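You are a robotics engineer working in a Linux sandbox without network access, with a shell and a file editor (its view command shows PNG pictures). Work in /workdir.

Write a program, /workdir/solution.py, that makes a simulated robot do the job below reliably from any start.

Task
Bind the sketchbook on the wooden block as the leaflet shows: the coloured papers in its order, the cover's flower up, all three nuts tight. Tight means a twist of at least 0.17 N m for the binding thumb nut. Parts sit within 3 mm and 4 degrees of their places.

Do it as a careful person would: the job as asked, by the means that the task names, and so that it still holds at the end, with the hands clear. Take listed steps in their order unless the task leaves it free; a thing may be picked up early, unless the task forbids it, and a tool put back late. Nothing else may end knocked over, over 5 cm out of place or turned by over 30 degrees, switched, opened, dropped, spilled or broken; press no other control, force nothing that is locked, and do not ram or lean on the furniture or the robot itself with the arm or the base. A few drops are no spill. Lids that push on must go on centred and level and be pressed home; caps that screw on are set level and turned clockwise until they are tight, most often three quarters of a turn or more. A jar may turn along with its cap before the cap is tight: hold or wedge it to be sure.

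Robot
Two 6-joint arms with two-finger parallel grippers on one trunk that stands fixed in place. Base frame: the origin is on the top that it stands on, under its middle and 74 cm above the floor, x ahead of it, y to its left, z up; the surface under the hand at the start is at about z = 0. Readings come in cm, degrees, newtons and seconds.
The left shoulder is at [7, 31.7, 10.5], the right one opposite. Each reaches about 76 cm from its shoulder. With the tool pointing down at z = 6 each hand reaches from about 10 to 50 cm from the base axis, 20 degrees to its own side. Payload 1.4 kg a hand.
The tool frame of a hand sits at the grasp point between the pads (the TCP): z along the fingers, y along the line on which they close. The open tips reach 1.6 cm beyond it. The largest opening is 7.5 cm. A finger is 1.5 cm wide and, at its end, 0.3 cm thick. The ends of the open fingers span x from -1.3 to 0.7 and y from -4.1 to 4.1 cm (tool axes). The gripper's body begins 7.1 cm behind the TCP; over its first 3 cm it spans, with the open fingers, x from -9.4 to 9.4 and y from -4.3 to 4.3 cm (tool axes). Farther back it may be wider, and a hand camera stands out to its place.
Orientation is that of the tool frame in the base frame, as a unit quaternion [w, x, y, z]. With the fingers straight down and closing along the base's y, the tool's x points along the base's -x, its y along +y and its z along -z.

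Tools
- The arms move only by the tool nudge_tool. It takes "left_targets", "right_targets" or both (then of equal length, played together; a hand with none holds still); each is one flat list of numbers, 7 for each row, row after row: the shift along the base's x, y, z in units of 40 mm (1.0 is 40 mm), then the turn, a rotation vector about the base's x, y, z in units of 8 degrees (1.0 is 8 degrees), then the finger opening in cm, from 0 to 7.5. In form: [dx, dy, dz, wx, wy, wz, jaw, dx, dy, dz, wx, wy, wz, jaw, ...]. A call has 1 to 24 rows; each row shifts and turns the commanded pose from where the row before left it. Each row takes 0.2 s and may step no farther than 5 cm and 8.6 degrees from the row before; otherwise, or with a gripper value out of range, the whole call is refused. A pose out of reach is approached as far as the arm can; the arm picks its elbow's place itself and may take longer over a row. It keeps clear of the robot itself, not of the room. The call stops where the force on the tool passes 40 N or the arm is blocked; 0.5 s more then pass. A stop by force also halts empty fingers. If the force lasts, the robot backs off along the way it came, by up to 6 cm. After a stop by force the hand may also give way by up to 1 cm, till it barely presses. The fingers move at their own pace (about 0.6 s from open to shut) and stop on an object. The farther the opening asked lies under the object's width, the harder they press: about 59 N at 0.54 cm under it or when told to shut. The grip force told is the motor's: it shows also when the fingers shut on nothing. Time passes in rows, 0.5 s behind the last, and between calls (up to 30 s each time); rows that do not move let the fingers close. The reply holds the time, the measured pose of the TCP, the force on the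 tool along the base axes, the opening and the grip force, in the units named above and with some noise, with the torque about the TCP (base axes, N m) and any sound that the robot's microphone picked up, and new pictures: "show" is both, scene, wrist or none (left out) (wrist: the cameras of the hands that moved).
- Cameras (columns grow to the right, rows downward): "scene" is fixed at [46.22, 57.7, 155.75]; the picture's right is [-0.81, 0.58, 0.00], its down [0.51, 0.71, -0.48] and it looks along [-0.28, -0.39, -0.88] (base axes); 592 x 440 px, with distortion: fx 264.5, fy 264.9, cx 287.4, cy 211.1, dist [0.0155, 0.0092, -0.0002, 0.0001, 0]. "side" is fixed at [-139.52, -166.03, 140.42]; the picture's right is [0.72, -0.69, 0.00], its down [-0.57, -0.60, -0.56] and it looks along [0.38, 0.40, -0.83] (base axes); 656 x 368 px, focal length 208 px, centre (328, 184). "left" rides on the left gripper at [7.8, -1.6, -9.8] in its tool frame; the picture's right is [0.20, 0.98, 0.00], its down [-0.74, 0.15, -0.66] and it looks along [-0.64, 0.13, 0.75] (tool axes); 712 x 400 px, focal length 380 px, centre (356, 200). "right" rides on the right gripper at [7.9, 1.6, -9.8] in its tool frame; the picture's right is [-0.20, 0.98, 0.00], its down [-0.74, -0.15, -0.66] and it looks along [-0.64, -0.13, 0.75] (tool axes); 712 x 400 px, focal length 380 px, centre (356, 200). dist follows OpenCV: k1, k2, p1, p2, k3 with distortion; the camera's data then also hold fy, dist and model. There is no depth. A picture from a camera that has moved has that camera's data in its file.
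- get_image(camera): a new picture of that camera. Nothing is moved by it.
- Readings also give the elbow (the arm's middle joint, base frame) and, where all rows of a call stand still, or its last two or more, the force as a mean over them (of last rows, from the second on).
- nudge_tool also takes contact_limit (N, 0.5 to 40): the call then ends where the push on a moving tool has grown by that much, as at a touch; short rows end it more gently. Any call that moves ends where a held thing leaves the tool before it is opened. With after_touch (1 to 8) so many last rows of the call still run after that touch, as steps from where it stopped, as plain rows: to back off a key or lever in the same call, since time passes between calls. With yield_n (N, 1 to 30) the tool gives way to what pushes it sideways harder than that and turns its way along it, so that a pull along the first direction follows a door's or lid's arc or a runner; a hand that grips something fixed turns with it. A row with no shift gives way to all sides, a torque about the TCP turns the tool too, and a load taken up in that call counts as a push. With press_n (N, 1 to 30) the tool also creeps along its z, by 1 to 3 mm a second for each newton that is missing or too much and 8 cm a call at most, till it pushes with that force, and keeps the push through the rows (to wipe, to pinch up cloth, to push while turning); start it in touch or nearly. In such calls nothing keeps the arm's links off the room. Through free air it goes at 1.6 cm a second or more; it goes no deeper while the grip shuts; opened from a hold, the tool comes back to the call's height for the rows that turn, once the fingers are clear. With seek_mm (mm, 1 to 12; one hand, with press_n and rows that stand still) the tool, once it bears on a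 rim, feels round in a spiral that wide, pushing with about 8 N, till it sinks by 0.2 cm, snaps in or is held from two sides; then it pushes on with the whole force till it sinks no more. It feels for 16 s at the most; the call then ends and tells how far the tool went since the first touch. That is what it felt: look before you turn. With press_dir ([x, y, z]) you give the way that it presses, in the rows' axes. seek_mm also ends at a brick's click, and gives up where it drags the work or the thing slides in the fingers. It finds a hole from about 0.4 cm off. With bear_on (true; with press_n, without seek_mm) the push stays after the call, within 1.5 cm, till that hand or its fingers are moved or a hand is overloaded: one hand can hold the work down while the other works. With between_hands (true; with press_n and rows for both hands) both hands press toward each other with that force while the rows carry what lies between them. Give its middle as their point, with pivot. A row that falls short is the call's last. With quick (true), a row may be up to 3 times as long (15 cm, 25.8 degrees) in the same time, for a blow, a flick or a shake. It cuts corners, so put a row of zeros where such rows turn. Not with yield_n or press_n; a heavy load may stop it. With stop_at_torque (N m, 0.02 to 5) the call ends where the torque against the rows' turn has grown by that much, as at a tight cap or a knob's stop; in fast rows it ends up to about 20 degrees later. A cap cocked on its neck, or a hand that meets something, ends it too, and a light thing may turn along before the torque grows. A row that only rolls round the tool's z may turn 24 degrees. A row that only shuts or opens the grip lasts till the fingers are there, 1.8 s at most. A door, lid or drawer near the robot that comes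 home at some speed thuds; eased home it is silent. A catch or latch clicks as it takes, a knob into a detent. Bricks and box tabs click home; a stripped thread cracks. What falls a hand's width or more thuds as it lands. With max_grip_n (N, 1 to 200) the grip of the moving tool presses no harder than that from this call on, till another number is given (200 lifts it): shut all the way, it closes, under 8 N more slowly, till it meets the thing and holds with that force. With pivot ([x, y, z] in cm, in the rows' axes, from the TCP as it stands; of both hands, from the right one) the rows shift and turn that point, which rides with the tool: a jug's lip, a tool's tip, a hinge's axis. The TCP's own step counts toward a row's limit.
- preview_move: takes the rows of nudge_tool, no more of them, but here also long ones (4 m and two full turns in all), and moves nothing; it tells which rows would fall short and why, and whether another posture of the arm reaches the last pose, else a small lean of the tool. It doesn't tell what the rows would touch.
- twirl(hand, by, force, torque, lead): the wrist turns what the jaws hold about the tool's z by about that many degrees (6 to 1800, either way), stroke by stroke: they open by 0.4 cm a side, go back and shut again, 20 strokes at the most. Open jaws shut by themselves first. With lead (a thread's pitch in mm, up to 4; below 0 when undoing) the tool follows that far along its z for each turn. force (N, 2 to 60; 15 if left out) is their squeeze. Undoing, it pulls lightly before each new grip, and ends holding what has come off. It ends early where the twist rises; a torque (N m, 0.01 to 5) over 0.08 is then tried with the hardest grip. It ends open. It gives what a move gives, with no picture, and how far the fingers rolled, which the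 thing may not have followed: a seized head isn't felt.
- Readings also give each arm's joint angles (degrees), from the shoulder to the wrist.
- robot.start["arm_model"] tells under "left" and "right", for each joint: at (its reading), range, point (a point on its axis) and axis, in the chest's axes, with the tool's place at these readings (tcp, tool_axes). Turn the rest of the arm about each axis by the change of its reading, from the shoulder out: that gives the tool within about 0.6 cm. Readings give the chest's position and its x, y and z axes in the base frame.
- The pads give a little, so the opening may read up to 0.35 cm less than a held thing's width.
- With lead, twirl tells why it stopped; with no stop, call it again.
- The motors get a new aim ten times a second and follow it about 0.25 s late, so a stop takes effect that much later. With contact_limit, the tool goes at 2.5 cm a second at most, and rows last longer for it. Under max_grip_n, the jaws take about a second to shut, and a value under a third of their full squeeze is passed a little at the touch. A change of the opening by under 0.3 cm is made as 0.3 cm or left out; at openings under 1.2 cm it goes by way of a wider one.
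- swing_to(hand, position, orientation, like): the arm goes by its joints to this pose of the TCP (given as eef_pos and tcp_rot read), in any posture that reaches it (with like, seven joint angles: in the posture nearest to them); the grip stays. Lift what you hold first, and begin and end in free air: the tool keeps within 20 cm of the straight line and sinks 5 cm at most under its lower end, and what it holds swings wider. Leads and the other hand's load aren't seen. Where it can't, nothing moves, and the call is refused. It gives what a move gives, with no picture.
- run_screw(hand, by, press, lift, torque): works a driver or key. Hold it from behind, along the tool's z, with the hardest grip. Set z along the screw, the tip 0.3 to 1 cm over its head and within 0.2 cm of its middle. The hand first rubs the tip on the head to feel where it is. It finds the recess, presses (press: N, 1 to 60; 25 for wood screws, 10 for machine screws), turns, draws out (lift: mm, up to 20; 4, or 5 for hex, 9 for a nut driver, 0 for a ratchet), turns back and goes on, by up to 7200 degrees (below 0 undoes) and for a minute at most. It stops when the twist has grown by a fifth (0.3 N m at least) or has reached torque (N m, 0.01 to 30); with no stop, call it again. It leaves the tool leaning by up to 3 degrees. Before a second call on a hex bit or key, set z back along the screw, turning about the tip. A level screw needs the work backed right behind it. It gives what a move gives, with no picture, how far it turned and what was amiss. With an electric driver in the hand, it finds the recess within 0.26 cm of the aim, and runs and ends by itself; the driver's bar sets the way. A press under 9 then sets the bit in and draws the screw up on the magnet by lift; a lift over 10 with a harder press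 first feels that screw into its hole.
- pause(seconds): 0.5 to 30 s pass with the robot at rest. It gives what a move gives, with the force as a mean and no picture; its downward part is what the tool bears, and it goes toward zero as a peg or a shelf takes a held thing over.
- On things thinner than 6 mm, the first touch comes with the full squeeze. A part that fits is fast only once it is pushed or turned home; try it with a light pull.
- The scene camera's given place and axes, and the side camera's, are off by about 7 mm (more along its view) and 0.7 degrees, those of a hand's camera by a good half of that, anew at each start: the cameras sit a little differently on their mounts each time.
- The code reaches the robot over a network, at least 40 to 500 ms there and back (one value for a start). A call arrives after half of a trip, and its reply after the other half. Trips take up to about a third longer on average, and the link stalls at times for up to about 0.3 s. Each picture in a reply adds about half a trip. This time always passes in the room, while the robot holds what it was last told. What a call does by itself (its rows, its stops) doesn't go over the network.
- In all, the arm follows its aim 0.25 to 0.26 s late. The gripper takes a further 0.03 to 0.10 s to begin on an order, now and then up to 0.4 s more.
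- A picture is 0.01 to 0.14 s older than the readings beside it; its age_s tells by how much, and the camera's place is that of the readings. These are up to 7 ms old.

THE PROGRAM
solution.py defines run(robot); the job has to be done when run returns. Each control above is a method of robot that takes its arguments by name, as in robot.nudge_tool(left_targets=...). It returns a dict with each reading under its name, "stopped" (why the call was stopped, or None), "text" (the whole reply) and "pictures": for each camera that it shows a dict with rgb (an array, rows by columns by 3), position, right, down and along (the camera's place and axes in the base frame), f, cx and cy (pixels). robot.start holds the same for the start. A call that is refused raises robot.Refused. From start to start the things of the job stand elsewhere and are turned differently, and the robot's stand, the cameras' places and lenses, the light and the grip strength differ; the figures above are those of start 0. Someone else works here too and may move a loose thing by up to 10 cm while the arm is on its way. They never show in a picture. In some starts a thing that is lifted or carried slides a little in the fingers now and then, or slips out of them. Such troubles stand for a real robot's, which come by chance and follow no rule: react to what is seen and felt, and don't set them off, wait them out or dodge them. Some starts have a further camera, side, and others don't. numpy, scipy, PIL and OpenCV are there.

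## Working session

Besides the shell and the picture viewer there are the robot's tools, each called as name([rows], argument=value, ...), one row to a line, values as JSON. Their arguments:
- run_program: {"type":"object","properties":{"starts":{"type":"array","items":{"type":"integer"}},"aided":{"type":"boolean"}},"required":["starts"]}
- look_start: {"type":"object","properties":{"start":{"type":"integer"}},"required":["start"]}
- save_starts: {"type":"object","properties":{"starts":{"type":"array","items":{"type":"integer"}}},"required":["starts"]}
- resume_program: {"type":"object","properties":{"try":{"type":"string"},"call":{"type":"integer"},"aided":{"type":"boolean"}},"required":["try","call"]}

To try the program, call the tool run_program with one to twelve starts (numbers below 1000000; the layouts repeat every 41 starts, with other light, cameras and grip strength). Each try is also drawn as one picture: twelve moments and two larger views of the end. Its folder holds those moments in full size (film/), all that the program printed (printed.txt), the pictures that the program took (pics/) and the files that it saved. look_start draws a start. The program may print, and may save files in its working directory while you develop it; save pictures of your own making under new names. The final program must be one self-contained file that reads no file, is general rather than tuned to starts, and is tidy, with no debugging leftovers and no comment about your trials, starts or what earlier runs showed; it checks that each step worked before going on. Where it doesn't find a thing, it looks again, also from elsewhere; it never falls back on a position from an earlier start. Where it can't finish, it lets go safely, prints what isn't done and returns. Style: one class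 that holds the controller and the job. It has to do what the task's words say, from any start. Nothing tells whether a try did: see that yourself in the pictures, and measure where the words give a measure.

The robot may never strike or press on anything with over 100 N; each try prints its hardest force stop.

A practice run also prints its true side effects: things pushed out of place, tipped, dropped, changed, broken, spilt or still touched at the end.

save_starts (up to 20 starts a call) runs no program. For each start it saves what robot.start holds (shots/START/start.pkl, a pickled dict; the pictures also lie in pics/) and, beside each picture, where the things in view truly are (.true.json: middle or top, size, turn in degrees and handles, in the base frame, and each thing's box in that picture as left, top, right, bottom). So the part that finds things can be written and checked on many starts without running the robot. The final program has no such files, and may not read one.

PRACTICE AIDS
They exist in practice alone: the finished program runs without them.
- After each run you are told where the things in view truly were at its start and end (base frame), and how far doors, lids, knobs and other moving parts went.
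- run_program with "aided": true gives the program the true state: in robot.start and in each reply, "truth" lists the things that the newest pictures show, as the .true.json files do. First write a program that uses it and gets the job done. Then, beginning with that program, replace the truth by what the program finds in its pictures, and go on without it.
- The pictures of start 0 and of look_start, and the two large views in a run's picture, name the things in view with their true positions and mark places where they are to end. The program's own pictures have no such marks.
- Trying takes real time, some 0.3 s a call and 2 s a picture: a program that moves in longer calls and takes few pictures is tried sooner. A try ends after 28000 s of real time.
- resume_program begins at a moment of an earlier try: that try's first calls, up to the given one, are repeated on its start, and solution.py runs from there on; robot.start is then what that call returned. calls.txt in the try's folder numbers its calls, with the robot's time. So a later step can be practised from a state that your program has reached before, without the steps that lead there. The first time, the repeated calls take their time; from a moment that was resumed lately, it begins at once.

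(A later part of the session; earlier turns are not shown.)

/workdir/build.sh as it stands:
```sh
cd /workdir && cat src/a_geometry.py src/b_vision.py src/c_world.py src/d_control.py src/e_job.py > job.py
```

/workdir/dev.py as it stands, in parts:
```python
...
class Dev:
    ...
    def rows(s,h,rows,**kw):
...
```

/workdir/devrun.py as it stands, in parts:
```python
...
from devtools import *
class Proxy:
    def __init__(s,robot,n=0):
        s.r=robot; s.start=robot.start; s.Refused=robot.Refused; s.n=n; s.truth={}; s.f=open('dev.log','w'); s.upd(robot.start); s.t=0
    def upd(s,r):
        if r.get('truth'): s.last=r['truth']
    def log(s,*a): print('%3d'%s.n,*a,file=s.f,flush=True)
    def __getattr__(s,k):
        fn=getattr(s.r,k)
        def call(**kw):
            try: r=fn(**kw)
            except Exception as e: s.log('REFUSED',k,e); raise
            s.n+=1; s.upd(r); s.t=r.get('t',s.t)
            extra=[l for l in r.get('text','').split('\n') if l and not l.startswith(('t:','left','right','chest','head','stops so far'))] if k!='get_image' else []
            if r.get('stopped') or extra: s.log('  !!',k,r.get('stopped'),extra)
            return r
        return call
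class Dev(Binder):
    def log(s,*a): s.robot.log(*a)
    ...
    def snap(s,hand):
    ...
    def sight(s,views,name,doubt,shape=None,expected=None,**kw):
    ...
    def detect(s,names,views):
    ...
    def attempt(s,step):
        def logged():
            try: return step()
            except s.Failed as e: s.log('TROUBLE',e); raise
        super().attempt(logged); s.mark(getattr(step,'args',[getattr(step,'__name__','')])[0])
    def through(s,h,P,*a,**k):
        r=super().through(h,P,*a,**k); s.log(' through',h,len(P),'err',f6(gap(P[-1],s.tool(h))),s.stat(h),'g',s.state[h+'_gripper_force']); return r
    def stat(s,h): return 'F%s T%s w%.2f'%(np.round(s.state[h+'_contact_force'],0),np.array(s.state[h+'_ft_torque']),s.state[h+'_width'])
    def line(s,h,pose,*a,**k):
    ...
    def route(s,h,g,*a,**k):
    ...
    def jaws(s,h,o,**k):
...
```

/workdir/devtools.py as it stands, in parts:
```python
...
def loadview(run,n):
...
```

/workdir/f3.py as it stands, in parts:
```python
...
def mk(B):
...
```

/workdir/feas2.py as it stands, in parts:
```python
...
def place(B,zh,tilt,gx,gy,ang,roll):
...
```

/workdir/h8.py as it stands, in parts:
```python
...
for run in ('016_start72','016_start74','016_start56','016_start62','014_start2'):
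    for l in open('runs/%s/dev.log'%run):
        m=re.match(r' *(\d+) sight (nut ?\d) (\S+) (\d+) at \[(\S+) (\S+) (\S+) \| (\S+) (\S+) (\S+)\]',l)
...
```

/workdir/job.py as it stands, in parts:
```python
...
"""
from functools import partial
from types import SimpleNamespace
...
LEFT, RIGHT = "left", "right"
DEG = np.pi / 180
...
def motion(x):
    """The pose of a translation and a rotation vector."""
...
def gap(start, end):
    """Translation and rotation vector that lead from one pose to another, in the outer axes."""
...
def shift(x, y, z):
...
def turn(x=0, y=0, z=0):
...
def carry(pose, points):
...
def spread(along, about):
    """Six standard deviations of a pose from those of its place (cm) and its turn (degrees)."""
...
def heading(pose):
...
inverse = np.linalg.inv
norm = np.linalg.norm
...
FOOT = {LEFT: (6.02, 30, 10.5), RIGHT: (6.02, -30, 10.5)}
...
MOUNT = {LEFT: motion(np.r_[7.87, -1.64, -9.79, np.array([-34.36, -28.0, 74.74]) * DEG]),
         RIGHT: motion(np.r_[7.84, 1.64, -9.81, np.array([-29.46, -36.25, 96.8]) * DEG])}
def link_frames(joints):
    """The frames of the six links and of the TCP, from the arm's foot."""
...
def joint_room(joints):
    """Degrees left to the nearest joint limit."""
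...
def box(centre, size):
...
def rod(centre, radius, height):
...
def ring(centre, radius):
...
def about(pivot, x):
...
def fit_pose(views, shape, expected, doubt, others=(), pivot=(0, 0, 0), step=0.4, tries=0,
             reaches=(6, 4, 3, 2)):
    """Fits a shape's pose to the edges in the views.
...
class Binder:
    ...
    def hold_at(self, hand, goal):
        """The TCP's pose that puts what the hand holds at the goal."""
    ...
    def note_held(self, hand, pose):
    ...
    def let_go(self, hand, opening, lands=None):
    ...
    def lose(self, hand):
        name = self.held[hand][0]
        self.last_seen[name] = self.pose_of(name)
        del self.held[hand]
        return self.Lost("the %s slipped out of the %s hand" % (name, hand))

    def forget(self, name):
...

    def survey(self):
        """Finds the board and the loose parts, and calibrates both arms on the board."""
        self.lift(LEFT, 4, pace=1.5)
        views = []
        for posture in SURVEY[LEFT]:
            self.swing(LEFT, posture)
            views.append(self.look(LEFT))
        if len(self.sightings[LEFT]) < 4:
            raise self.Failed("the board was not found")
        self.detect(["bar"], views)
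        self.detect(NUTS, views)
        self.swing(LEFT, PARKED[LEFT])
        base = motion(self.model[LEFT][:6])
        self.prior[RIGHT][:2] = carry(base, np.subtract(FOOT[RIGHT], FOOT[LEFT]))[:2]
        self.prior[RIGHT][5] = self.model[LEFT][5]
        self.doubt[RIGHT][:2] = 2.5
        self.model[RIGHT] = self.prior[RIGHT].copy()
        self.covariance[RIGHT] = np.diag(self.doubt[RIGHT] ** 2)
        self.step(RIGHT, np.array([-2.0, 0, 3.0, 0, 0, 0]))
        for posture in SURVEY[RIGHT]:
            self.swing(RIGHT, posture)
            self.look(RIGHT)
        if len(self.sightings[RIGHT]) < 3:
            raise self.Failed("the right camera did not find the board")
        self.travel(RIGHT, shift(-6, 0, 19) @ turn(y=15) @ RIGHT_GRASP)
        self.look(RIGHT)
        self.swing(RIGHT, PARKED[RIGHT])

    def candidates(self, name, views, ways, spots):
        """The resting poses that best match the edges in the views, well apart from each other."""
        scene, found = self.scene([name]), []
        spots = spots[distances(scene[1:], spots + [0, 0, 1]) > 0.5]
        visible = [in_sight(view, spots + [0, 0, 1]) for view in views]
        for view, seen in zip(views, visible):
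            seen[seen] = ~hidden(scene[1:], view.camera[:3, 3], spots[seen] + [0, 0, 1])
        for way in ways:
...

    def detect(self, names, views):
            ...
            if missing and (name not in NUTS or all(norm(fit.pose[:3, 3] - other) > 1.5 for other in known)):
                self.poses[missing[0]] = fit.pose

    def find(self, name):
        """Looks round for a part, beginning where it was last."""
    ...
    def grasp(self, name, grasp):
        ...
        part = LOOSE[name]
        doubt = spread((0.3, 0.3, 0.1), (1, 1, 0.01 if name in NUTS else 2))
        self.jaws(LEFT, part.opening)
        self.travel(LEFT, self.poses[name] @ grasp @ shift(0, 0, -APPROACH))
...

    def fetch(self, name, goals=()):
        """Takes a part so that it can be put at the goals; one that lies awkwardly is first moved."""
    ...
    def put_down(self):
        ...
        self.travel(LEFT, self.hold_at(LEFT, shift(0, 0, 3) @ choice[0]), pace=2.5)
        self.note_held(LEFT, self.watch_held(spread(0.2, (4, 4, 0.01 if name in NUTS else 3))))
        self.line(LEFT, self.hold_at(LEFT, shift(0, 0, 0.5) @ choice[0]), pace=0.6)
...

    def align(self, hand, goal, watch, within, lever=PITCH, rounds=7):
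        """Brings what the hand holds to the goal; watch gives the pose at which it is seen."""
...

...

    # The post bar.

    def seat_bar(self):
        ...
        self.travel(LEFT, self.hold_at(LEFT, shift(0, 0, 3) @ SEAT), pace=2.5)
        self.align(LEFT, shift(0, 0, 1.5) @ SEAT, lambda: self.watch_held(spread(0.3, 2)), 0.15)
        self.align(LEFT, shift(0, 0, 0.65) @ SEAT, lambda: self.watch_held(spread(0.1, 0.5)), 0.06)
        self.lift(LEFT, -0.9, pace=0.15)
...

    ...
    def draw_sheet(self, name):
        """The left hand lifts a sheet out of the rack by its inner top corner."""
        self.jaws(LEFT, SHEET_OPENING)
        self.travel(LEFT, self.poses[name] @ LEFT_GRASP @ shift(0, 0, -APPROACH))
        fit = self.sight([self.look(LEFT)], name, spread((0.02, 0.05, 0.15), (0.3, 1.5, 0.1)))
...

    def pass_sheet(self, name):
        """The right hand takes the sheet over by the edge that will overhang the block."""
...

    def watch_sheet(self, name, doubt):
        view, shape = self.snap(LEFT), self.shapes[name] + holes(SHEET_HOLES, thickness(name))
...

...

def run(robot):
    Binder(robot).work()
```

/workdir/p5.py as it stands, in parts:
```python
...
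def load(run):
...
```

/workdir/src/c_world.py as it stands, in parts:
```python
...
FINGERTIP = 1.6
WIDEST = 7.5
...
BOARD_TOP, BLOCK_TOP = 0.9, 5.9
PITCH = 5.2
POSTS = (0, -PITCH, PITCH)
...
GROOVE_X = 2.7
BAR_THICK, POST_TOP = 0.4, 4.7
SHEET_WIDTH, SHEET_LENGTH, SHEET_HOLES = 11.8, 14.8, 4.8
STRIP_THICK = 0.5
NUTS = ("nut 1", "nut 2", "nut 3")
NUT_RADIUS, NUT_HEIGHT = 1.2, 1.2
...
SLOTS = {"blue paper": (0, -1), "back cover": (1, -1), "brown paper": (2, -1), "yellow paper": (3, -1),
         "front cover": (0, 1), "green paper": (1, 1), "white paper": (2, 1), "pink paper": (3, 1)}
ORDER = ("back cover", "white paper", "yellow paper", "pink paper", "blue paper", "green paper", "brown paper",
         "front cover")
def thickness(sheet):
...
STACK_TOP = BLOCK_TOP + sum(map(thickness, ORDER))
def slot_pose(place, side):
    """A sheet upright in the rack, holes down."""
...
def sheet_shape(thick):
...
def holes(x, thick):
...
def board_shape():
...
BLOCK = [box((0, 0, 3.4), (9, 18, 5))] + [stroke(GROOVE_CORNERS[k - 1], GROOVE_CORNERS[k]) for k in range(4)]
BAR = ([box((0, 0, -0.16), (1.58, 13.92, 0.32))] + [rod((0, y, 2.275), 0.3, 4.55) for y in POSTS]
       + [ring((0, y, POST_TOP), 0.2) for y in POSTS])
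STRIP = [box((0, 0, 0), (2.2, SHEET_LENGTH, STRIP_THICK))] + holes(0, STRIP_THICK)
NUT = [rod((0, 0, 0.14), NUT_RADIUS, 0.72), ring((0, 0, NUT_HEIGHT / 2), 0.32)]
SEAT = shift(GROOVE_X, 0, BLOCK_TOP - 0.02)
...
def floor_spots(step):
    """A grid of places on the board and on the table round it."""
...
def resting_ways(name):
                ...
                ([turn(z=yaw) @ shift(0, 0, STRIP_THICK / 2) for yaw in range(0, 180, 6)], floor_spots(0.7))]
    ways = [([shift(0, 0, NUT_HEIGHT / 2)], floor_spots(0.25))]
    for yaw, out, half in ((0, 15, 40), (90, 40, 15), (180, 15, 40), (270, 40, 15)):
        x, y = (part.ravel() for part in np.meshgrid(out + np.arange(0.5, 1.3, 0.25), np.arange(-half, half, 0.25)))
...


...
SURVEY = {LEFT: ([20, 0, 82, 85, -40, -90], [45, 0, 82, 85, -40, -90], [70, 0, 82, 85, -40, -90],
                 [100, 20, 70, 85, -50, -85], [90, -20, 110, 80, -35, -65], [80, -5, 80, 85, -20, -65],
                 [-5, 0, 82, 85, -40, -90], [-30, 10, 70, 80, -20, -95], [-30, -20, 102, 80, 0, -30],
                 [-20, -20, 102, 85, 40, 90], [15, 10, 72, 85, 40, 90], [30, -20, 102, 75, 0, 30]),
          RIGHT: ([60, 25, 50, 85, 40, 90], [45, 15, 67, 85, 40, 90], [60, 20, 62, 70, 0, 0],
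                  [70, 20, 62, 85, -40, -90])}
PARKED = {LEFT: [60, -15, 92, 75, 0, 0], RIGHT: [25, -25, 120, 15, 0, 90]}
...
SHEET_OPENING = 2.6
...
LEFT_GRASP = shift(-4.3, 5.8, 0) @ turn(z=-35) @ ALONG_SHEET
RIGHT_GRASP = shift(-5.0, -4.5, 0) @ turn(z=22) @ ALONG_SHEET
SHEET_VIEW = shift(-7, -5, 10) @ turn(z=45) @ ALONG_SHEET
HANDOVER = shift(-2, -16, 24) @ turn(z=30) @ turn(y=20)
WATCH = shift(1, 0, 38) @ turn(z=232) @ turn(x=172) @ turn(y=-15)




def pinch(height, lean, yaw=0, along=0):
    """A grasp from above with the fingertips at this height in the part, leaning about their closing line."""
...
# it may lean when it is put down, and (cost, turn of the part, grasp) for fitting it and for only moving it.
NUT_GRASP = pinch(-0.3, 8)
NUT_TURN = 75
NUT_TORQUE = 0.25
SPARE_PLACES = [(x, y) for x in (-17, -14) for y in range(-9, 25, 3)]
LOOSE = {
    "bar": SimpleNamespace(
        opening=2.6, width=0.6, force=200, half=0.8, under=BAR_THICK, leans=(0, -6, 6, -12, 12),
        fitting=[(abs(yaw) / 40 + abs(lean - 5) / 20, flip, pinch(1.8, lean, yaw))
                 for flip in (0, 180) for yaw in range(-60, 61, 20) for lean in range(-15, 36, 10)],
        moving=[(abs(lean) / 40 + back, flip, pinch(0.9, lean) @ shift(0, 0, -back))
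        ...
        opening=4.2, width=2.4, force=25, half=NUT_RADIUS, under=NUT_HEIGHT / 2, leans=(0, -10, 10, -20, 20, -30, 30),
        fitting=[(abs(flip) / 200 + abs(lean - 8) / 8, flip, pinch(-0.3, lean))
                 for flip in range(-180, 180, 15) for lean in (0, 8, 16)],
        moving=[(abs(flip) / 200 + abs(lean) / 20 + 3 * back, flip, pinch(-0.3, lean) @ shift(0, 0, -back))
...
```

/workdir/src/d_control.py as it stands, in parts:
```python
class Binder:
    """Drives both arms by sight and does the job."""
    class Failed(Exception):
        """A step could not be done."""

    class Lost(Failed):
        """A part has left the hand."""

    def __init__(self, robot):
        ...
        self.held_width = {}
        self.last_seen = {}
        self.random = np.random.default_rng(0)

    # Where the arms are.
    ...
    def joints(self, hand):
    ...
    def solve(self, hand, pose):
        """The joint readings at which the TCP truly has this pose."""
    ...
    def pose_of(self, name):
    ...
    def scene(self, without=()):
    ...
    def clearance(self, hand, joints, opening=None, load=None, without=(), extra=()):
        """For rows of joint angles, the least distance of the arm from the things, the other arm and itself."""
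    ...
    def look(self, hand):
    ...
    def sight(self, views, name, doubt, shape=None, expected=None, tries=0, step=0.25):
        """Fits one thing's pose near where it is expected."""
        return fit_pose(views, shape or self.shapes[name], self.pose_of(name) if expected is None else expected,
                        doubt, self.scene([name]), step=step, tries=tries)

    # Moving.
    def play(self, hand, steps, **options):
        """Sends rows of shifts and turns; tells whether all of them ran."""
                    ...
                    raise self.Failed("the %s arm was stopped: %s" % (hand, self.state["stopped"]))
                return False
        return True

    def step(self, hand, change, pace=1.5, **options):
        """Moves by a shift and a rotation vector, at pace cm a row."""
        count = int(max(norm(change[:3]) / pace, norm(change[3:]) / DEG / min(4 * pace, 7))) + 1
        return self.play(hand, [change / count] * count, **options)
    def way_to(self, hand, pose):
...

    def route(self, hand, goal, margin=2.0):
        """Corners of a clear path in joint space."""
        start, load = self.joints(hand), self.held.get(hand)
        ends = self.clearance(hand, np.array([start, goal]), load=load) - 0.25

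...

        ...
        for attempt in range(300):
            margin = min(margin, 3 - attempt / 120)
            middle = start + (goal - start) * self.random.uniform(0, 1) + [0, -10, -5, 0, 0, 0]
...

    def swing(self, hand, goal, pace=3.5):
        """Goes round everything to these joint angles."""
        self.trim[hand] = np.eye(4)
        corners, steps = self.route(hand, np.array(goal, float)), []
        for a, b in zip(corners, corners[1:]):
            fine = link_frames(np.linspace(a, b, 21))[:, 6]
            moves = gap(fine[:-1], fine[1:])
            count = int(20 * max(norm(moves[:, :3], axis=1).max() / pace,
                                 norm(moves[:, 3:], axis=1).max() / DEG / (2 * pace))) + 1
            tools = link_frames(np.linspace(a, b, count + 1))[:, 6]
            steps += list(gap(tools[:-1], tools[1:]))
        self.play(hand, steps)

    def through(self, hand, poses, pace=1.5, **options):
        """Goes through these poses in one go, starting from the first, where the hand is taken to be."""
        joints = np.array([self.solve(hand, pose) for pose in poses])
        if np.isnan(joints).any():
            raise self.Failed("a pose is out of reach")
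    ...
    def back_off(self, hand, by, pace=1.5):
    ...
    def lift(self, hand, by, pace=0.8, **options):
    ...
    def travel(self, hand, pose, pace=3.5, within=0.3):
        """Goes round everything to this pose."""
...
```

```bash
cd /workdir; ls runs | tr '\n' ' '; cat > p8.py <<'E'
from f4 import *
import glob
for run in sorted(glob.glob('runs/01[56]_*')):
    fs=sorted(glob.glob(run+'/views/*.pkl')); 
    if not fs: continue
    m=[d['model'] for d in (pickle.load(open(f,'rb')) for f in fs[:60]) if d['view']['hand']==LEFT][-1]
    b=mk((41,34)); b.model[LEFT]=m
    st=lambda z,tilt:max(joint_room(b.solve(LEFT,shift(2.6,0,9.75+z)@turn(y=-tilt)@pinch(-.15,10,-90*s,-1.3*s))) for s in (-1,1))
    nut=lambda z,yaw,lean:min(joint_room(b.solve(LEFT,shift(2.6,p,10.65+z)@turn(z=yaw)@pinch(-.3,lean))) for p in POSTS)
    print(run[5:],m[:2].round(),m[6:12].round(1),'strip',np.round([st(0,0),st(1.4,0),st(1.4,5),st(3.5,8)]),'nut',np.round([nut(0,75,8),nut(0,-75,8),nut(0,75,16),nut(0,-75,16),nut(0,-60,16),nut(1,75,8),nut(1,40,16),nut(2.6,40,16)]))
E
python3 p8.py
```

```text
004_start2 005_start0 006_start2 007_start10 007_start2 007_start4 008_start2 009_start10 009_start2 009_start4 010_start10 011_start2 012_start2 013_start2 014_start2 015_start12 015_start13 015_start14 015_start17 015_start21 015_start24 015_start31 015_start33 015_start38 015_start40 015_start5 015_start8 016_start46 016_start49 016_start53 016_start54 016_start55 016_start56 016_start58 016_start62 016_start65 016_start72 016_start74 016_start79 017_start46 018_start46 018_start53 015_start12 [-36.  -4.] [ 0.   0.1 -0.1 -1.9 -3.   3. ] strip [ 9.  5. 13. 12.] nut [ 8.  5. 10.  4. 10.  5. 17. 14.]
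015_start13 [-30.  -4.] [ 0.   0.1  0.5 -0.2 -0.8  2.8] strip [15. 12. 19. 17.] nut [14. 12. 16. 10. 15. 12. 23. 19.]
015_start14 [-28.  -4.] [ 0.   0.3  0.6  3.  -1.5  0. ] strip [19. 16. 22. 21.] nut [18. 16. 19. 14. 19. 16. 26. 22.]
015_start17 [-28.  -9.] [-0.   0.1  1.   2.9  0.9  1. ] strip [20. 17. 23. 21.] nut [19. 13. 21. 10. 15. 16. 27. 24.]
015_start21 [-34.  -4.] [ 0.   0.3  0.3  1.2 -1.5  1.2] strip [13. 10. 17. 16.] nut [12.  9. 14.  9. 14.  9. 21. 18.]
015_start24 [-30.  -4.] [-0.  -0.   0.4  0.3  2.2  1.9] strip [16. 12. 19. 18.] nut [14. 12. 16. 10. 15. 12. 23. 19.]
015_start31 [-35.  -4.] [-0.   0.2  0.5  0.6  1.3 -1.2] strip [12.  9. 16. 16.] nut [11.  8. 13.  8. 13.  9. 21. 17.]
015_start33 [-35.  -4.] [ 0.   0.1  0.2 -0.6 -3.2 -1.6] strip [10.  7. 14. 14.] nut [ 9.  7. 11.  6. 11.  7. 19. 15.]
015_start38 [-29.  -4.] [ 0.   0.4  0.7  2.4 -1.5 -0.4] strip [18. 15. 21. 20.] nut [17. 14. 18. 13. 18. 14. 25. 21.]
015_start40 [-37.  -4.] [-0.  -0.   0.3 -4.3  1.3 -0.3] strip [ 6.  2. 10. 10.] nut [ 5.  2.  7.  1.  7.  2. 15. 11.]
015_start5 [-35.  -4.] [-0.  -0.1  0.5  0.3  1.2 -8.5] strip [12.  8. 16. 15.] nut [11.  8. 12.  8. 13.  8. 20. 16.]
015_start8 [-34.  -4.] [ 0.   0.5  0.4  2.1 -1.1 -0.9] strip [14. 11. 18. 17.] nut [13. 10. 15. 10. 15. 11. 22. 19.]
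016_start46 [-35.  -4.] [-0.  -0.1  0.6  0.5  1.2 -8.6] strip [12.  8. 16. 15.] nut [11.  8. 12.  8. 13.  8. 20. 16.]
016_start49 [-34.  -4.] [ 0.   0.6  0.2  2.5 -1.1 -1.1] strip [14. 11. 18. 17.] nut [13. 10. 15. 10. 15. 11. 22. 19.]
016_start53 [-36.  -4.] [ 0.   0.   0.3 -2.1 -3.   2.9] strip [ 8.  5. 13. 12.] nut [ 7.  5.  9.  4.  9.  5. 17. 14.]
016_start54 [-30.  -4.] [ 0.   0.1  0.1  0.1 -0.8  2.8] strip [15. 12. 18. 17.] nut [14. 11. 15. 10. 15. 12. 22. 19.]
016_start55 [-28.  -4.] [ 0.   0.5  0.1  3.6 -1.5  0.4] strip [19. 16. 22. 20.] nut [18. 15. 19. 14. 19. 15. 26. 22.]
016_start56 [-35.  -4.] [-0.   0.1  0.3  0.5  1.3  1.4] strip [12.  8. 16. 15.] nut [11.  8. 12.  7. 12.  8. 20. 16.]
016_start58 [-28.  -9.] [-0.   0.3  0.4  3.5  0.8  0.9] strip [20. 17. 23. 21.] nut [19. 13. 21. 10. 15. 16. 27. 24.]
016_start62 [-34.  -4.] [ 0.   0.6  0.   1.9 -1.6  1.3] strip [13. 10. 17. 16.] nut [12.  9. 14.  9. 14.  9. 21. 18.]
016_start65 [-30.  -5.] [-0.   0.1  0.1  0.6  2.2  2. ] strip [16. 12. 18. 17.] nut [14. 12. 16. 10. 15. 12. 23. 19.]
016_start72 [-35.  -4.] [-0.   0.3  0.5  0.7  1.3 -1. ] strip [12.  9. 16. 15.] nut [11.  8. 13.  8. 13.  9. 21. 17.]
016_start74 [-35.  -4.] [ 0.   0.1  0.1 -0.4 -3.3 -1.4] strip [10.  7. 14. 14.] nut [ 9.  7. 11.  6. 11.  7. 19. 15.]
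016_start79 [-29.  -4.] [ 0.   0.5  0.6  2.6 -1.6 -0.4] strip [18. 15. 21. 20.] nut [17. 14. 18. 13. 18. 14. 25. 21.]
```

```bash
cd /workdir; cat > ed.py <<'E'
def sub(f,a,b,n=1):
    s=open(f).read(); assert s.count(a)>=1,(f,a); open(f,'w').write(s.replace(a,b,n))
def cut(f,a,b,new):
    s=open(f).read(); i=s.index(a); j=s.index(b,i) if b else len(s); open(f,'w').write(s[:i]+new+s[j:])
A,B_,C,D,E=('src/%s.py'%n for n in ('a_geometry','b_vision','c_world','d_control','e_job'))
E
python3 - <<'E'
from ed import *
# world
sub(C,'''STRIP = [box''','''TIPS = [rod((0, y, 4.3), 0.3, 0.5) for y in POSTS] + [ring((0, y, POST_TOP), 0.22) for y in POSTS]
STRIP = [box''')
sub(C,'[70, 20, 62, 85, -40, -90])}','[70, 20, 62, 85, -40, -90], [76, 38, 74, 2, -50, 105])}')
sub(C,'RIGHT_GRASP = shift(-5.0, -4.5, 0)','RIGHT_GRASP = shift(-5.2, -5.5, 0)')
sub(C,'''turn(y=-15)




''','''turn(y=-15)


''')
sub(C,'''NUT_GRASP = pinch(-0.3, 8)
NUT_TURN = 75
''','''NUT_GRASP = pinch(-0.3, 14)
NUT_START, STROKE_START, STROKE_END = 40, 80, -60
''')
sub(C,'''abs(lean - 8) / 8, flip, pinch(-0.3, lean))
                 for flip in range(-180, 180, 15) for lean in (0, 8, 16)],''','''abs(lean - 14) / 8, flip, pinch(-0.3, lean))
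                 for flip in range(-180, 180, 15) for lean in (0, 7, 14, 21)],''')
sub(C,'''    ways = [([shift(0, 0, NUT_HEIGHT / 2)], floor_spots(0.25))]
''','''    cover = np.array([(x, y, STACK_TOP) for x in np.arange(-8, 2, 0.25) for y in np.arange(-7.5, 7.5, 0.25)])
    ways = [([shift(0, 0, NUT_HEIGHT / 2)], np.vstack([floor_spots(0.25), cover]))]
''')
# control
sub(D,'''    class Lost(Failed):
        """A part has left the hand."""
''','''    class Short(Failed):
        """An arm could not follow its rows."""
''')
sub(D,'''        return fit_pose(views, shape or self.shapes[name], self.pose_of(name) if expected is None else expected,
                        doubt, self.scene([name]), step=step, tries=tries)
''','''        fit = partial(fit_pose, views, shape or self.shapes[name], self.pose_of(name) if expected is None else expected,
                      doubt, self.scene([name]), step=step)
        near = fit()
        if not tries:
            return near
        searched = fit(tries=tries)
        return searched if searched.share > near.share + 0.02 else near
''')
sub(D,'''                return False
        return True

    def step''','''                return False
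            if "out of reach" in self.state["text"]:
                raise self.Short("the %s arm fell short" % hand)
        return True

    def step''')
cut(D,'    def swing(','    def through(','''    def swing(self, hand, goal, pace=3.5):
        """Goes round everything to these joint angles; takes a wider way where the arm falls short."""
        self.trim[hand] = np.eye(4)
        for margin in (2.0, 3.5, 5.0):
            corners, steps = self.route(hand, np.array(goal, float), margin), []
            for a, b in zip(corners, corners[1:]):
                fine = link_frames(np.linspace(a, b, 21))[:, 6]
                moves = gap(fine[:-1], fine[1:])
                count = int(20 * max(norm(moves[:, :3], axis=1).max() / pace,
                                     norm(moves[:, 3:], axis=1).max() / DEG / (2 * pace))) + 1
                tools = link_frames(np.linspace(a, b, count + 1))[:, 6]
                steps += list(gap(tools[:-1], tools[1:]))
            with suppress(self.Short):
                return self.play(hand, steps)
        raise self.Failed("the %s arm did not get to its place" % hand)

''')
sub(D,'def route(self, hand, goal, margin=2.0):','def route(self, hand, goal, wanted):')
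sub(D,'''        start, load = self.joints(hand), self.held.get(hand)
''','''        start, load, margin = self.joints(hand), self.held.get(hand), wanted
''')
sub(D,'margin = min(margin, 3 - attempt / 120)','margin = wanted * min(1, 1.5 - attempt / 240)')
sub(A,'from functools import partial','from contextlib import suppress\nfrom functools import partial')
sub(D,'''        self.last_seen = {}
''','''        self.last_seen = {}
        self.threaded = []
''')
# job
sub(E,'return self.Lost(','return self.Failed(')
sub(E,'''        self.travel(RIGHT, shift(-6, 0, 19) @ turn(y=15) @ RIGHT_GRASP)
        self.look(RIGHT)
        self.swing(RIGHT, PARKED[RIGHT])
''','''        self.swing(RIGHT, PARKED[RIGHT])
''')
cut(E,'    def survey(self):','    def candidates(','''    def survey_left(self):
        """Finds the board and the loose parts, and calibrates the left arm on the board."""
        self.lift(LEFT, 4, pace=1.5)
        views = []
        for posture in SURVEY[LEFT]:
            self.swing(LEFT, posture)
            views.append(self.look(LEFT))
        if len(self.sightings[LEFT]) < 4:
            raise self.Failed("the left camera did not find the board")
        self.detect(["bar"], views)
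        self.detect(NUTS, views)
        self.swing(LEFT, PARKED[LEFT])
        self.prior[RIGHT][:2] = carry(motion(self.model[LEFT][:6]), np.subtract(FOOT[RIGHT], FOOT[LEFT]))[:2]
        self.prior[RIGHT][5] = self.model[LEFT][5]
        self.doubt[RIGHT][:2] = 2.5
        self.model[RIGHT] = self.prior[RIGHT].copy()
        self.covariance[RIGHT] = np.diag(self.doubt[RIGHT] ** 2)

    def survey_right(self):
        """Calibrates the right arm on the board."""
        self.step(RIGHT, np.array([-2.0, 0, 3.0, 0, 0, 0]))
        for posture in SURVEY[RIGHT]:
            self.swing(RIGHT, posture)
            self.look(RIGHT)
        self.swing(RIGHT, PARKED[RIGHT])
        if len(self.sightings[RIGHT]) < 3:
            raise self.Failed("the right camera did not find the board")

''')
sub(E,'''                self.poses[missing[0]] = fit.pose
''','''                level = name in NUTS and fit.pose[2, 2] > np.cos(12 * DEG)
                self.poses[missing[0]] = shift(*fit.pose[:3, 3]) if level else fit.pose
''')
sub(E,'''        doubt = spread((0.3, 0.3, 0.1), (1, 1, 0.01 if name in NUTS else 2))
''','''        doubt = spread((0.3, 0.3, 0.1), (0.3, 0.3, 0.01) if name in NUTS else (1, 1, 2))
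''')
cut(E,'    def align(','    # The post bar.','''    def align(self, hand, goal, watch, within, lever=PITCH, rounds=6):
        """Brings what the hand holds to the goal; watch gives the pose at which it is seen."""
        for attempt in range(rounds + 1):
            pose = watch()
            self.note_held(hand, pose)
            rest = gap(pose, goal)
            off = np.abs(rest[:2]).max() + lever * abs(rest[5])
            if off < within and abs(rest[2]) < 0.15 or attempt == rounds or norm(rest[:2]) > 3:
                break
            way = self.way_to(hand, self.hold_at(hand, goal))
            self.step(hand, way * (1 if norm(rest[:3]) > 0.3 else 0.7), pace=0.6)
        if off > 0.6:
            raise self.Failed("the %s could not be lined up" % self.held[hand][0])

    def slip_on(self, hand, goal, watch, holes_at):
        """Lowers a part over the posts' tips; where it stays on them, it feels round in small circles."""
        tips = carry(self.poses["bar"], [0, 0, POST_TOP])[2]
        self.line(hand, self.hold_at(hand, goal), pace=0.25, corrections=0)
        for radius in (0.2, 0.35, 0):
            pose = watch()
            self.note_held(hand, pose)
            if carry(pose, holes_at)[2] < tips - 0.25:
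                return
            if radius:
                angles = np.linspace(0, 2 * np.pi, 11)
                circle = np.vstack([(0, 0), radius * np.c_[np.cos(angles), np.sin(angles)], (0, 0)])
                self.step(hand, gap(pose, goal) * [1, 1, 0, 0, 0, 1])
                self.play(hand, [np.r_[change, 0, 0, 0, 0] for change in np.diff(circle, axis=0)])
        raise self.Failed("the %s did not go over the posts" % self.held[hand][0])

    def sight_widely(self, view, name, doubt, wide, least, shape=None, step=0.2):
        """A part's pose; it is sought more widely where it is not plainly seen at the expected place."""
        fit = self.sight([view], name, doubt, shape, tries=2000, step=step)
        if fit.share < 0.7:
            wider = self.sight([view], name, wide, shape, tries=10000, step=step)
            fit = wider if wider.share > fit.share + 0.12 else fit
        if fit.share < least:
            raise self.Failed("the %s is not seen where it should be" % name)
        return fit.pose

    def watch_held(self, along, about_):
        """Where the left camera sees the part in the left hand; it may have slid in the fingers."""
        name = self.held[LEFT][0]
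        turns = np.array([1, 1, 0.01 if name in NUTS else 1])
        return self.sight_widely(self.look(LEFT), name, spread(along, about_ * turns), spread(0.4, 8 * turns), 0.45)

    def watch_posts(self):
        """Looks down on the block and notes where the posts' tips are."""
        self.travel(LEFT, WATCH @ inverse(MOUNT[LEFT]))
        self.jaws(LEFT, WIDEST)
        view = self.look(LEFT)
        self.poses["bar"] = SEAT
        self.poses["bar"] = self.sight_widely(view, "bar", spread((0.12, 0.12, 0.01), (0.01, 0.01, 0.5)),
                                              spread((0.6, 0.15, 0.01), (0.01, 0.01, 1)), 0.4, TIPS, 0.06)
        return view

''')
sub(E,'self.watch_held(spread(0.2, (4, 4, 0.01 if name in NUTS else 3)))','self.watch_held(0.2, 3)')
sub(E,'''lambda: self.watch_held(spread(0.3, 2)), 0.15)''','''partial(self.watch_held, 0.3, 2), 0.15)''')
sub(E,'''lambda: self.watch_held(spread(0.1, 0.5)), 0.06)''','''partial(self.watch_held, 0.1, 0.5), 0.06)''')
cut(E,'    def watch_sheet(','def run(robot)','''    def watch_sheet(self, name, along, about_):
        shape = self.shapes[name] + holes(SHEET_HOLES, thickness(name))
        return self.sight_widely(self.snap(LEFT), name, spread(along, about_), spread(1, 6), 0.45, shape, 0.25)

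    def thread_sheet(self, name, stack):
        """The right hand slips the sheet over the posts while the left camera watches from above."""
        self.watch_posts()
        bar, thick = self.poses["bar"], thickness(name)
        tips = carry(bar, [0, 0, POST_TOP])[2]
        drop = np.clip(tips - 1 - thick - stack, 0.2, 1.2)
        tilt = np.arcsin((1.55 - drop) / (SHEET_WIDTH / 2 + SHEET_HOLES)) / DEG
        closely = partial(self.watch_sheet, name, 0.15, 0.7)

        def over(posts, height, lean=tilt):
            return shift(0, 0, height + thick / 2 - posts[2, 3]) @ posts @ turn(y=lean) @ shift(-SHEET_HOLES, 0, 0)

        self.travel(RIGHT, self.hold_at(RIGHT, over(bar, tips + 3)), pace=2.5)
        self.align(RIGHT, over(bar, tips + 1.2), partial(self.watch_sheet, name, 0.6, 3), 0.3)
        self.align(RIGHT, over(bar, tips + 0.35), closely, 0.07)
        self.slip_on(RIGHT, over(bar, tips - 0.8), closely, [SHEET_HOLES, 0, -thick / 2])
        for height in np.linspace(tips - 0.8, stack + drop, int((tips - 0.8 - stack - drop) / 1.2) + 2)[1:]:
            self.line(RIGHT, self.hold_at(RIGHT, over(SEAT, height)), pace=0.3, corrections=0)
            self.note_held(RIGHT, closely())
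        self.threaded.append(name)
        self.let_go(RIGHT, thick + 0.7, over(SEAT, stack, 0))

    def leave_sheet(self):
        """Draws the right hand out from under the sheet, turning it away from the left arm's foot."""
        tool = self.tool(RIGHT)
        ends = [shift(-2.8, -3.1, 0) @ about(carry(tool, [0, 0, FINGERTIP]), [0, 0, 0, 0, 0, yaw * DEG]) @ tool
                for yaw in (0, 8, 16)]
        free = self.clearance(RIGHT, np.array([self.solve(RIGHT, end) for end in ends]), without=ORDER + ("stack",))
        end = ends[np.argmax(np.minimum(free, 1))]
        self.through(RIGHT, [tool, end, shift(0, -0.5, 4) @ end], pace=0.6)

    def lay_sheet(self, name):
        stack = BLOCK_TOP + sum(thickness(below) for below in ORDER[:ORDER.index(name)])
        if name not in self.threaded:
            if not self.held:
                self.draw_sheet(name)
            if LEFT in self.held:
                self.pass_sheet(name)
            self.thread_sheet(name, stack)
            self.leave_sheet()
        self.swing(RIGHT, PARKED[RIGHT])
        pose, top = self.watch_sheet(name, (0.15, 0.15, 0.2), (0.5, 1.5, 0.5)), stack + thickness(name)
        if carry(pose, [SHEET_HOLES, 0, thickness(name) / 2])[2] > top + 0.5:
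            self.poses[name] = pose
            self.tamp(top)
            raise self.Failed("the %s had not slid down" % name)
        del self.poses[name]
        self.poses["stack"] = shift(pose[0, 3], pose[1, 3], (BLOCK_TOP + top) / 2) @ turn(z=heading(pose))
        self.shapes["stack"] = sheet_shape(top - BLOCK_TOP)

    def tamp(self, top):
        """Pushes whatever hangs on the posts down with the shut left fingers."""
        self.jaws(LEFT, 0.3)
        for y in (-PITCH / 2, PITCH / 2):
            above = shift(GROOVE_X, y, STACK_TOP + 2.5) @ pinch(0, 10, 0)
            self.travel(LEFT, above)
            self.lift(LEFT, top - STACK_TOP - 2.7, pace=0.3, contact_limit=10)
            self.line(LEFT, above)
        self.watch_posts()

    # The spine strip.

    def lay_strip(self):
        if "strip" not in self.threaded:
            self.thread_strip()
        fit = self.sight([self.watch_posts()], "strip", spread((0.1, 0.1, 0.15), 0.5))
        if fit.share < 0.6:
            self.threaded.remove("strip")
            self.forget("strip")
            raise self.Failed("the strip does not lie on the cover")
        self.poses["strip"] = fit.pose

    def thread_strip(self):
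        if LEFT not in self.held:
            self.watch_posts()
        bar = self.poses["bar"]
        tips = carry(bar, [0, 0, POST_TOP])[2]

        def over(height):
            return shift(0, 0, height + STRIP_THICK / 2 - bar[2, 3]) @ bar @ turn(y=-4)

        closely = partial(self.watch_held, 0.1, 0.5)
        self.fetch("strip", [over(STACK_TOP), over(tips + 2)])
        self.travel(LEFT, self.hold_at(LEFT, over(tips + 2)), pace=2.5)
        self.align(LEFT, over(tips + 1), partial(self.watch_held, 0.3, 2), 0.2)
        self.align(LEFT, over(tips + 0.3), closely, 0.07)
        self.slip_on(LEFT, over(STACK_TOP + 0.2), closely, [0, 0, -STRIP_THICK / 2])
        self.threaded.append("strip")
        self.let_go(LEFT, 3.2, over(STACK_TOP) @ turn(y=4))
        self.back_off(LEFT, 3)

    # The nuts.

    def start_nut(self, name, post):
        """Sets a nut on a post's tip and gives it a first turn."""
        tip = carry(self.poses["bar"], [0, post, POST_TOP])
        on_tip = shift(*tip) @ shift(0, 0, NUT_HEIGHT / 2) @ turn(z=NUT_START)
        self.fetch(name, [on_tip @ shift(0, 0, 2), on_tip @ turn(z=STROKE_END - NUT_START)])
        self.travel(LEFT, self.hold_at(LEFT, shift(0, 0, 2) @ on_tip), pace=2.5)
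        self.align(LEFT, shift(0, 0, 1) @ on_tip, partial(self.watch_held, 0.15, 1), 0.2, 0)
        self.align(LEFT, shift(0, 0, 0.4) @ on_tip, partial(self.watch_held, 0.08, 0.3), 0.06, 0)
        self.lift(LEFT, -0.8, pace=0.1)
        tool, self.poses[name] = self.tool(LEFT), shift(0, 0, -0.35) @ on_tip
        del self.held[LEFT]
        self.through(LEFT, [about(tip, [0, 0, 0, 0, 0, yaw * DEG]) @ tool
                            for yaw in np.linspace(0, STROKE_END - NUT_START, 14)], press_n=2, press_dir=[0, 0, -1])
        self.jaws(LEFT, NUT_OPENING)
        fit = self.sight([self.look(LEFT)], name, spread(0.15, (2, 2, 0.01)), tries=1500, step=0.12)
        self.poses[name] = fit.pose
        rest = gap(on_tip, fit.pose)
        if fit.share < 0.55 or norm(rest[:2]) > 0.3 or rest[2] > -0.05 or norm(rest[3:5]) > 8 * DEG:
            if fit.share < 0.55:
                self.forget(name)
            raise self.Failed("the %s did not take to its post" % name)

    def on_nut(self, name, yaw):
        """The TCP's pose for turning a nut that sits on its post."""
        return shift(*self.poses[name][:2, 3], STACK_TOP + STRIP_THICK + NUT_HEIGHT / 2 + 0.05) @ turn(z=yaw) @ NUT_GRASP

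    def turn_nut(self, name, start, end, **options):
        """Swings the hand about the nut's axis from one heading to another."""
        yaws = np.linspace(start, end, int(abs(end - start) / 8) + 2)
        return self.through(LEFT, [self.on_nut(name, yaw) for yaw in yaws], **options)

    def hand_yaw(self):
        return heading(self.tool(LEFT) @ inverse(NUT_GRASP))

    def regrip(self, name, force):
        self.jaws(LEFT, NUT_OPENING)
        if norm(gap(self.tool(LEFT), self.on_nut(name, 0))[:3]) > 2:
            self.travel(LEFT, self.on_nut(name, 0) @ shift(0, 0, -2.5))
            self.line(LEFT, self.on_nut(name, 0), pace=0.6, corrections=0)
        self.turn_nut(name, self.hand_yaw(), STROKE_START)
        self.line(LEFT, self.on_nut(name, STROKE_START), within=0.1, corrections=1)
        if self.jaws(LEFT, 0, max_grip_n=force) < 1.9:
            raise self.Failed("the fingers missed the " + name)

    def tighten(self, name):
        for _ in range(18):
            self.regrip(name, LOOSE[name].force)
            if not self.turn_nut(name, STROKE_START, STROKE_END, stop_at_torque=0.12):
                break
        self.jaws(LEFT, NUT_OPENING)
        self.back_off(LEFT, 3)

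    # The whole job.

    def steps(self):
        steps = [("survey", self.survey_left), ("survey", self.survey_right), ("post bar", self.seat_bar),
                 ("clearing the nuts", self.clear_nuts)]
        steps += [(name, partial(self.lay_sheet, name)) for name in ORDER] + [("spine strip", self.lay_strip)]
        for name, post in zip(NUTS, POSTS):
            steps += [(name, partial(self.start_nut, name, post)), ("tightening " + name, partial(self.tighten, name))]
        return steps

    def recover(self):
        """Opens empty fingers and raises a hand that is close to something."""
        for hand in FOOT:
            if hand not in self.held and self.opening[hand] < 0.5:
                self.jaws(hand, self.state[hand + "_width"] + 1)
            if self.clearance(hand, self.joints(hand)[None], load=self.held.get(hand))[0] < 1:
                with suppress(self.Short):
                    self.lift(hand, 3.5)

    def attempt(self, step):
        for tries_left in (3, 2, 1, 0):
            try:
                return step()
            except self.Failed as trouble:
                print("Trouble: %s." % trouble)
                self.recover()
                if not tries_left:
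                    raise

    def withdraw(self):
        """Lowers whatever is still held on to what lies below, and takes the hands away."""
        for hand in (RIGHT, LEFT):
            with suppress(self.Failed, self.robot.Refused):
                if hand in self.held:
                    for _ in range(4):
                        self.lift(hand, -max(self.clearance(hand, self.joints(hand)[None], load=self.held[hand])[0], 0))
                    self.let_go(hand, self.state[hand + "_width"] + 1)
                    self.back_off(hand, 4)
                self.swing(hand, PARKED[hand])

    def work(self):
        steps = self.steps()
        try:
            while steps:
                self.attempt(steps[0][1])
                del steps[0]
        except (self.Failed, self.robot.Refused) as trouble:
            print("Stopped, as %s. Not done: %s." % (trouble, ", ".join(title for title, _ in steps)))
        self.withdraw()


''')
sub(C,'NUT_TORQUE = 0.25','NUT_OPENING = 3.4\nNUT_TORQUE = 0.25')
sub(E,'''        self.jaws(LEFT, SHEET_OPENING)
        self.travel(LEFT, self.poses[name] @ LEFT_GRASP''','''        self.poses[name] = slot_pose(*SLOTS[name])
        self.jaws(LEFT, SHEET_OPENING)
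        self.travel(LEFT, self.poses[name] @ LEFT_GRASP''')
# dev
f='devrun.py'
sub(f,"""if l and not l.startswith(('t:','left','right','chest','head','stops so far'))]""","""if l and not l.startswith(('t:','left_','right_','chest','head','stops so far','stopped in'))]""")
sub(f,"""            return r
        return call""","""            if s.t>getattr(s,'cap',2300): raise Abort('time')
            return r
        return call""")
sub(f,"class Proxy:","class Abort(Exception): pass\nclass Proxy:\n    cap=2300")
sub(f,"""except s.Failed as e: s.log('TROUBLE',e); raise""","""except s.Failed as e:
                s.log('TROUBLE',e); s.nt=getattr(s,'nt',0)+1
                if s.nt>7: raise Abort('troubles')
                raise""")
E
sh build.sh; python3 -c "import job"; cat > p9.py <<'E'
from devtools import *
import glob,re
for run in ('016_start54','016_start62','016_start72','016_start74','016_start53'):
    for l in open('runs/%s/dev.log'%run):
        m=re.match(r' *(\d+) sight bar',l)
        if not m: continue
        v=loadview(run,int(m.group(1)))
        if v.opening<7: continue
        b=Binder.__new__(Binder); b.held={}; b.poses=dict(v.poses); b.shapes={'board':board_shape(),'block':BLOCK,'bar':BAR,'strip':STRIP,**{n:NUT for n in NUTS},**{n:sheet_shape(thickness(n)) for n in ORDER}}
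        if 'stack' in b.poses: b.shapes['stack']=sheet_shape(2*(b.poses['stack'][2,3]-BLOCK_TOP))
        if v.camera[2,3]<30: continue
        b.poses['bar']=SEAT; sh=[]
        o=b.sight
        def sg(*a,**k):
            f=o(*a,**k); sh.append('%.2f/%d'%(f.share,f.matched)); return f
        b.sight=sg
        try: p=b.sight_widely(v,'bar',spread((0.12, 0.12, 0.01), (0.01, 0.01, 0.5)),spread((0.6, 0.15, 0.01), (0.01, 0.01, 1)), 0.4, TIPS, 0.06)
        except Exception as e: p=np.eye(4)
        print(run[-2:],m.group(1),sh,'%.2f %.2f %.2f'%(p[0,3],p[1,3],heading(p)),l[l.find('truth'):].strip())
E
python3 p9.py
```

```text
54 92 ['0.96/242'] 2.73 -0.03 -0.03 truth [ 2.8 -0.1  8. ] y-90 t0
54 148 ['0.71/179'] 2.67 -0.09 -0.15 truth [ 2.6 -0.1  8. ] y-90 t0
54 198 ['0.86/218'] 2.70 -0.07 -0.01 truth [ 2.7 -0.1  8. ] y-90 t0
54 251 ['0.78/198'] 2.71 -0.03 0.48 truth [ 2.7 -0.1  8. ] y-90 t0
54 297 ['0.88/221'] 2.65 -0.01 -0.16 truth [2.7 0.  8. ] y-90 t0
54 342 ['0.56/142', '0.85/216'] 3.60 -0.04 0.94 truth [ 3.1 -0.1  8.3] y-89 t12
54 374 ['0.00/0', '0.00/0'] 0.00 0.00 0.00 truth [ 3.2 -0.1  8.2] y-89 t12
54 392 ['0.00/0', '0.00/0'] 0.00 0.00 0.00 truth [ 3.1 -0.1  8.1] y-89 t10
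54 435 ['0.73/183'] 2.79 0.04 1.10 truth [2.6 0.  8.4] y-87 t6
54 457 ['0.00/0', '0.00/0'] 0.00 0.00 0.00 truth [ 2.8 -0.1  8.3] y-87 t10
54 477 ['0.00/0', '0.00/0'] 0.00 0.00 0.00 truth [ 2.9 -0.1  8.3] y-88 t9
54 507 ['0.00/0', '0.00/0'] 0.00 0.00 0.00 truth [ 2.8 -0.1  8.4] y-88 t7
54 551 ['0.72/183'] 2.57 -0.12 0.16 truth [ 2.8 -0.1  8. ] y-90 t0
54 578 ['0.00/0', '0.00/0'] 0.00 0.00 0.00 truth [ 2.8 -0.1  8. ] y-90 t0
54 595 ['0.00/0', '0.00/0'] 0.00 0.00 0.00 truth [ 2.8 -0.1  8. ] y-90 t0
54 619 ['0.00/0', '0.00/0'] 0.00 0.00 0.00 truth [ 2.8 -0.1  8. ] y-90 t0
62 110 ['0.91/231'] 2.71 -0.01 -0.04 truth [2.8 0.  8. ] y-90 t0
62 156 ['0.82/207'] 2.63 -0.04 -0.13 truth [ 2.6 -0.1  8. ] y-90 t0
62 207 ['0.89/225'] 2.62 -0.02 -0.15 truth [ 2.6 -0.1  8. ] y-90 t0
62 260 ['0.89/225'] 2.59 -0.03 0.18 truth [ 2.6 -0.1  8. ] y-90 t0
62 313 ['0.85/215'] 2.59 0.02 0.06 truth [ 2.6 -0.1  8. ] y-90 t0
62 363 ['0.77/195'] 2.59 0.02 0.41 truth [ 2.6 -0.1  8. ] y-90 t0
62 421 ['0.74/186'] 2.54 -0.02 -0.01 truth [ 2.6 -0.1  8. ] y-90 t0
62 472 ['0.66/167', '0.64/161'] 2.53 -0.04 -0.08 truth [ 2.6 -0.1  8. ] y-90 t0
62 537 ['0.74/155'] 2.62 -0.08 -0.20 truth [ 2.6 -0.1  8. ] y-90 t1
72 84 ['0.87/219'] 2.70 -0.02 0.14 truth [ 2.7 -0.1  8. ] y-90 t0
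72 139 ['0.76/193'] 2.61 -0.07 -0.24 truth [ 2.7 -0.1  8. ] y-90 t0
72 188 ['0.91/231'] 2.62 -0.05 -0.10 truth [ 2.6 -0.1  8. ] y-90 t0
72 242 ['0.87/220'] 2.59 -0.01 0.10 truth [ 2.6 -0.1  8. ] y-90 t0
72 285 ['0.85/215'] 2.61 0.02 0.20 truth [ 2.6 -0.1  8. ] y-90 t0
72 329 ['0.75/191'] 2.55 -0.02 -0.16 truth [ 2.6 -0.1  8. ] y-90 t0
72 377 ['0.73/185'] 2.54 -0.06 -0.04 truth [ 2.6 -0.1  8. ] y-90 t0
72 427 ['0.68/172', '0.74/186'] 2.55 -0.14 -0.20 truth [ 2.6 -0.1  8. ] y-90 t0
72 476 ['0.79/165'] 2.51 -0.03 -0.13 truth [ 2.6 -0.1  8. ] y-90 t0
74 88 ['0.80/204'] 2.68 -0.02 0.16 truth [ 2.7 -0.1  8. ] y-90 t0
74 143 ['0.59/150', '0.61/154'] 2.63 -0.08 0.03 truth [ 2.6 -0.1  8. ] y-90 t0
74 186 ['0.90/229'] 2.64 -0.03 -0.06 truth [ 2.6 -0.1  8. ] y-90 t0
74 237 ['0.86/218'] 2.65 -0.04 -0.13 truth [ 2.6 -0.1  8. ] y-90 t0
74 278 ['0.82/209'] 2.62 0.02 -0.11 truth [ 2.6 -0.1  8. ] y-90 t0
74 320 ['0.73/186'] 2.65 -0.01 -0.14 truth [ 2.6 -0.1  8. ] y-90 t0
74 376 ['0.73/185'] 2.57 0.00 -0.14 truth [ 2.6 -0.1  8. ] y-90 t0
74 421 ['0.71/180'] 2.53 -0.08 -0.03 truth [ 2.6 -0.1  8. ] y-90 t0
74 474 ['0.78/163'] 2.53 -0.09 -0.14 truth [ 2.6 -0.1  8. ] y-90 t0
53 87 ['0.89/226'] 2.71 -0.00 -0.02 truth [2.7 0.  8. ] y90 t0
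53 133 ['0.67/171', '0.68/172'] 2.62 -0.09 -0.19 truth [ 2.6 -0.1  8. ] y90 t0
53 179 ['0.94/239'] 2.60 -0.05 -0.14 truth [ 2.6 -0.1  8. ] y90 t0
53 221 ['0.92/233'] 2.61 -0.03 -0.11 truth [ 2.6 -0.1  8. ] y90 t0
53 268 ['0.87/222'] 2.63 -0.00 -0.28 truth [ 2.6 -0.1  8. ] y90 t0
53 306 ['0.83/211'] 2.59 0.00 -0.20 truth [ 2.6 -0.1  8. ] y90 t0
53 347 ['0.74/188'] 2.53 -0.02 -0.07 truth [ 2.6 -0.1  8. ] y90 t0
53 397 ['0.73/184'] 2.51 -0.13 0.05 truth [ 2.6 -0.1  8. ] y90 t0
```

```bash
cd /workdir; cat > p10.py <<'E'
from devtools import *
import glob,re
V=[]
for run in ('016_start62','016_start72','016_start74','016_start53','016_start56'):
    k=0
    for l in open('runs/%s/dev.log'%run):
        m=re.match(r' *(\d+) sight bar',l)
        if not m: continue
        v=loadview(run,int(m.group(1)))
        if v.opening<7 or v.camera[2,3]<30: continue
        k+=1
        if k>1: V.append(v)
for nm,sh in [('cur',TIPS)]+[('r%.2f z%.2f'%(r,z),[ring((0,y,z),r) for y in POSTS]) for r in (.22,.25,.28) for z in (4.7,)]+[('two',[ring((0,y,4.7),.24) for y in POSTS]+[ring((0,y,4.62),.31) for y in POSTS])]:
    R=[]
    for v in V:
        b=Binder.__new__(Binder); b.held={}; b.poses={'bar':SEAT}; b.shapes={'bar':BAR}; b.scene=lambda w:[box((0,0,0),(1,1,1))]
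        f=b.sight([v],'bar',spread((0.12, 0.12, 0.01), (0.01, 0.01, 0.5)),sh,tries=2000,step=.06); R.append([f.pose[0,3],f.pose[1,3],heading(f.pose),f.share])
    R=np.array(R); print(nm,R.mean(0).round(3),R.std(0).round(3).tolist(),R.min(0),R.max(0))
E
python3 p10.py
```

```text
cur [ 2.59 -0.04 -0.03  0.79] [0.041, 0.041, 0.197, 0.088] [ 2.51 -0.14 -0.28  0.59] [2.65 0.02 0.72 0.94]
r0.22 z4.70 [ 2.63 -0.05 -0.08  1.  ] [0.026, 0.019, 0.127, 0.002] [ 2.52 -0.1  -0.48  0.99] [ 2.68 -0.01  0.09  1.  ]
r0.25 z4.70 [ 2.63 -0.04  0.09  0.86] [0.047, 0.034, 0.291, 0.043] [ 2.52 -0.1  -0.44  0.77] [2.72 0.05 0.64 0.95]
r0.28 z4.70 [ 2.59 -0.02  0.06  0.79] [0.048, 0.061, 0.21, 0.119] [ 2.49 -0.15 -0.4   0.55] [2.68 0.08 0.54 1.  ]
two [ 2.58 -0.03  0.01  0.75] [0.038, 0.044, 0.127, 0.085] [ 2.5  -0.12 -0.27  0.58] [2.67 0.04 0.24 0.88]
```

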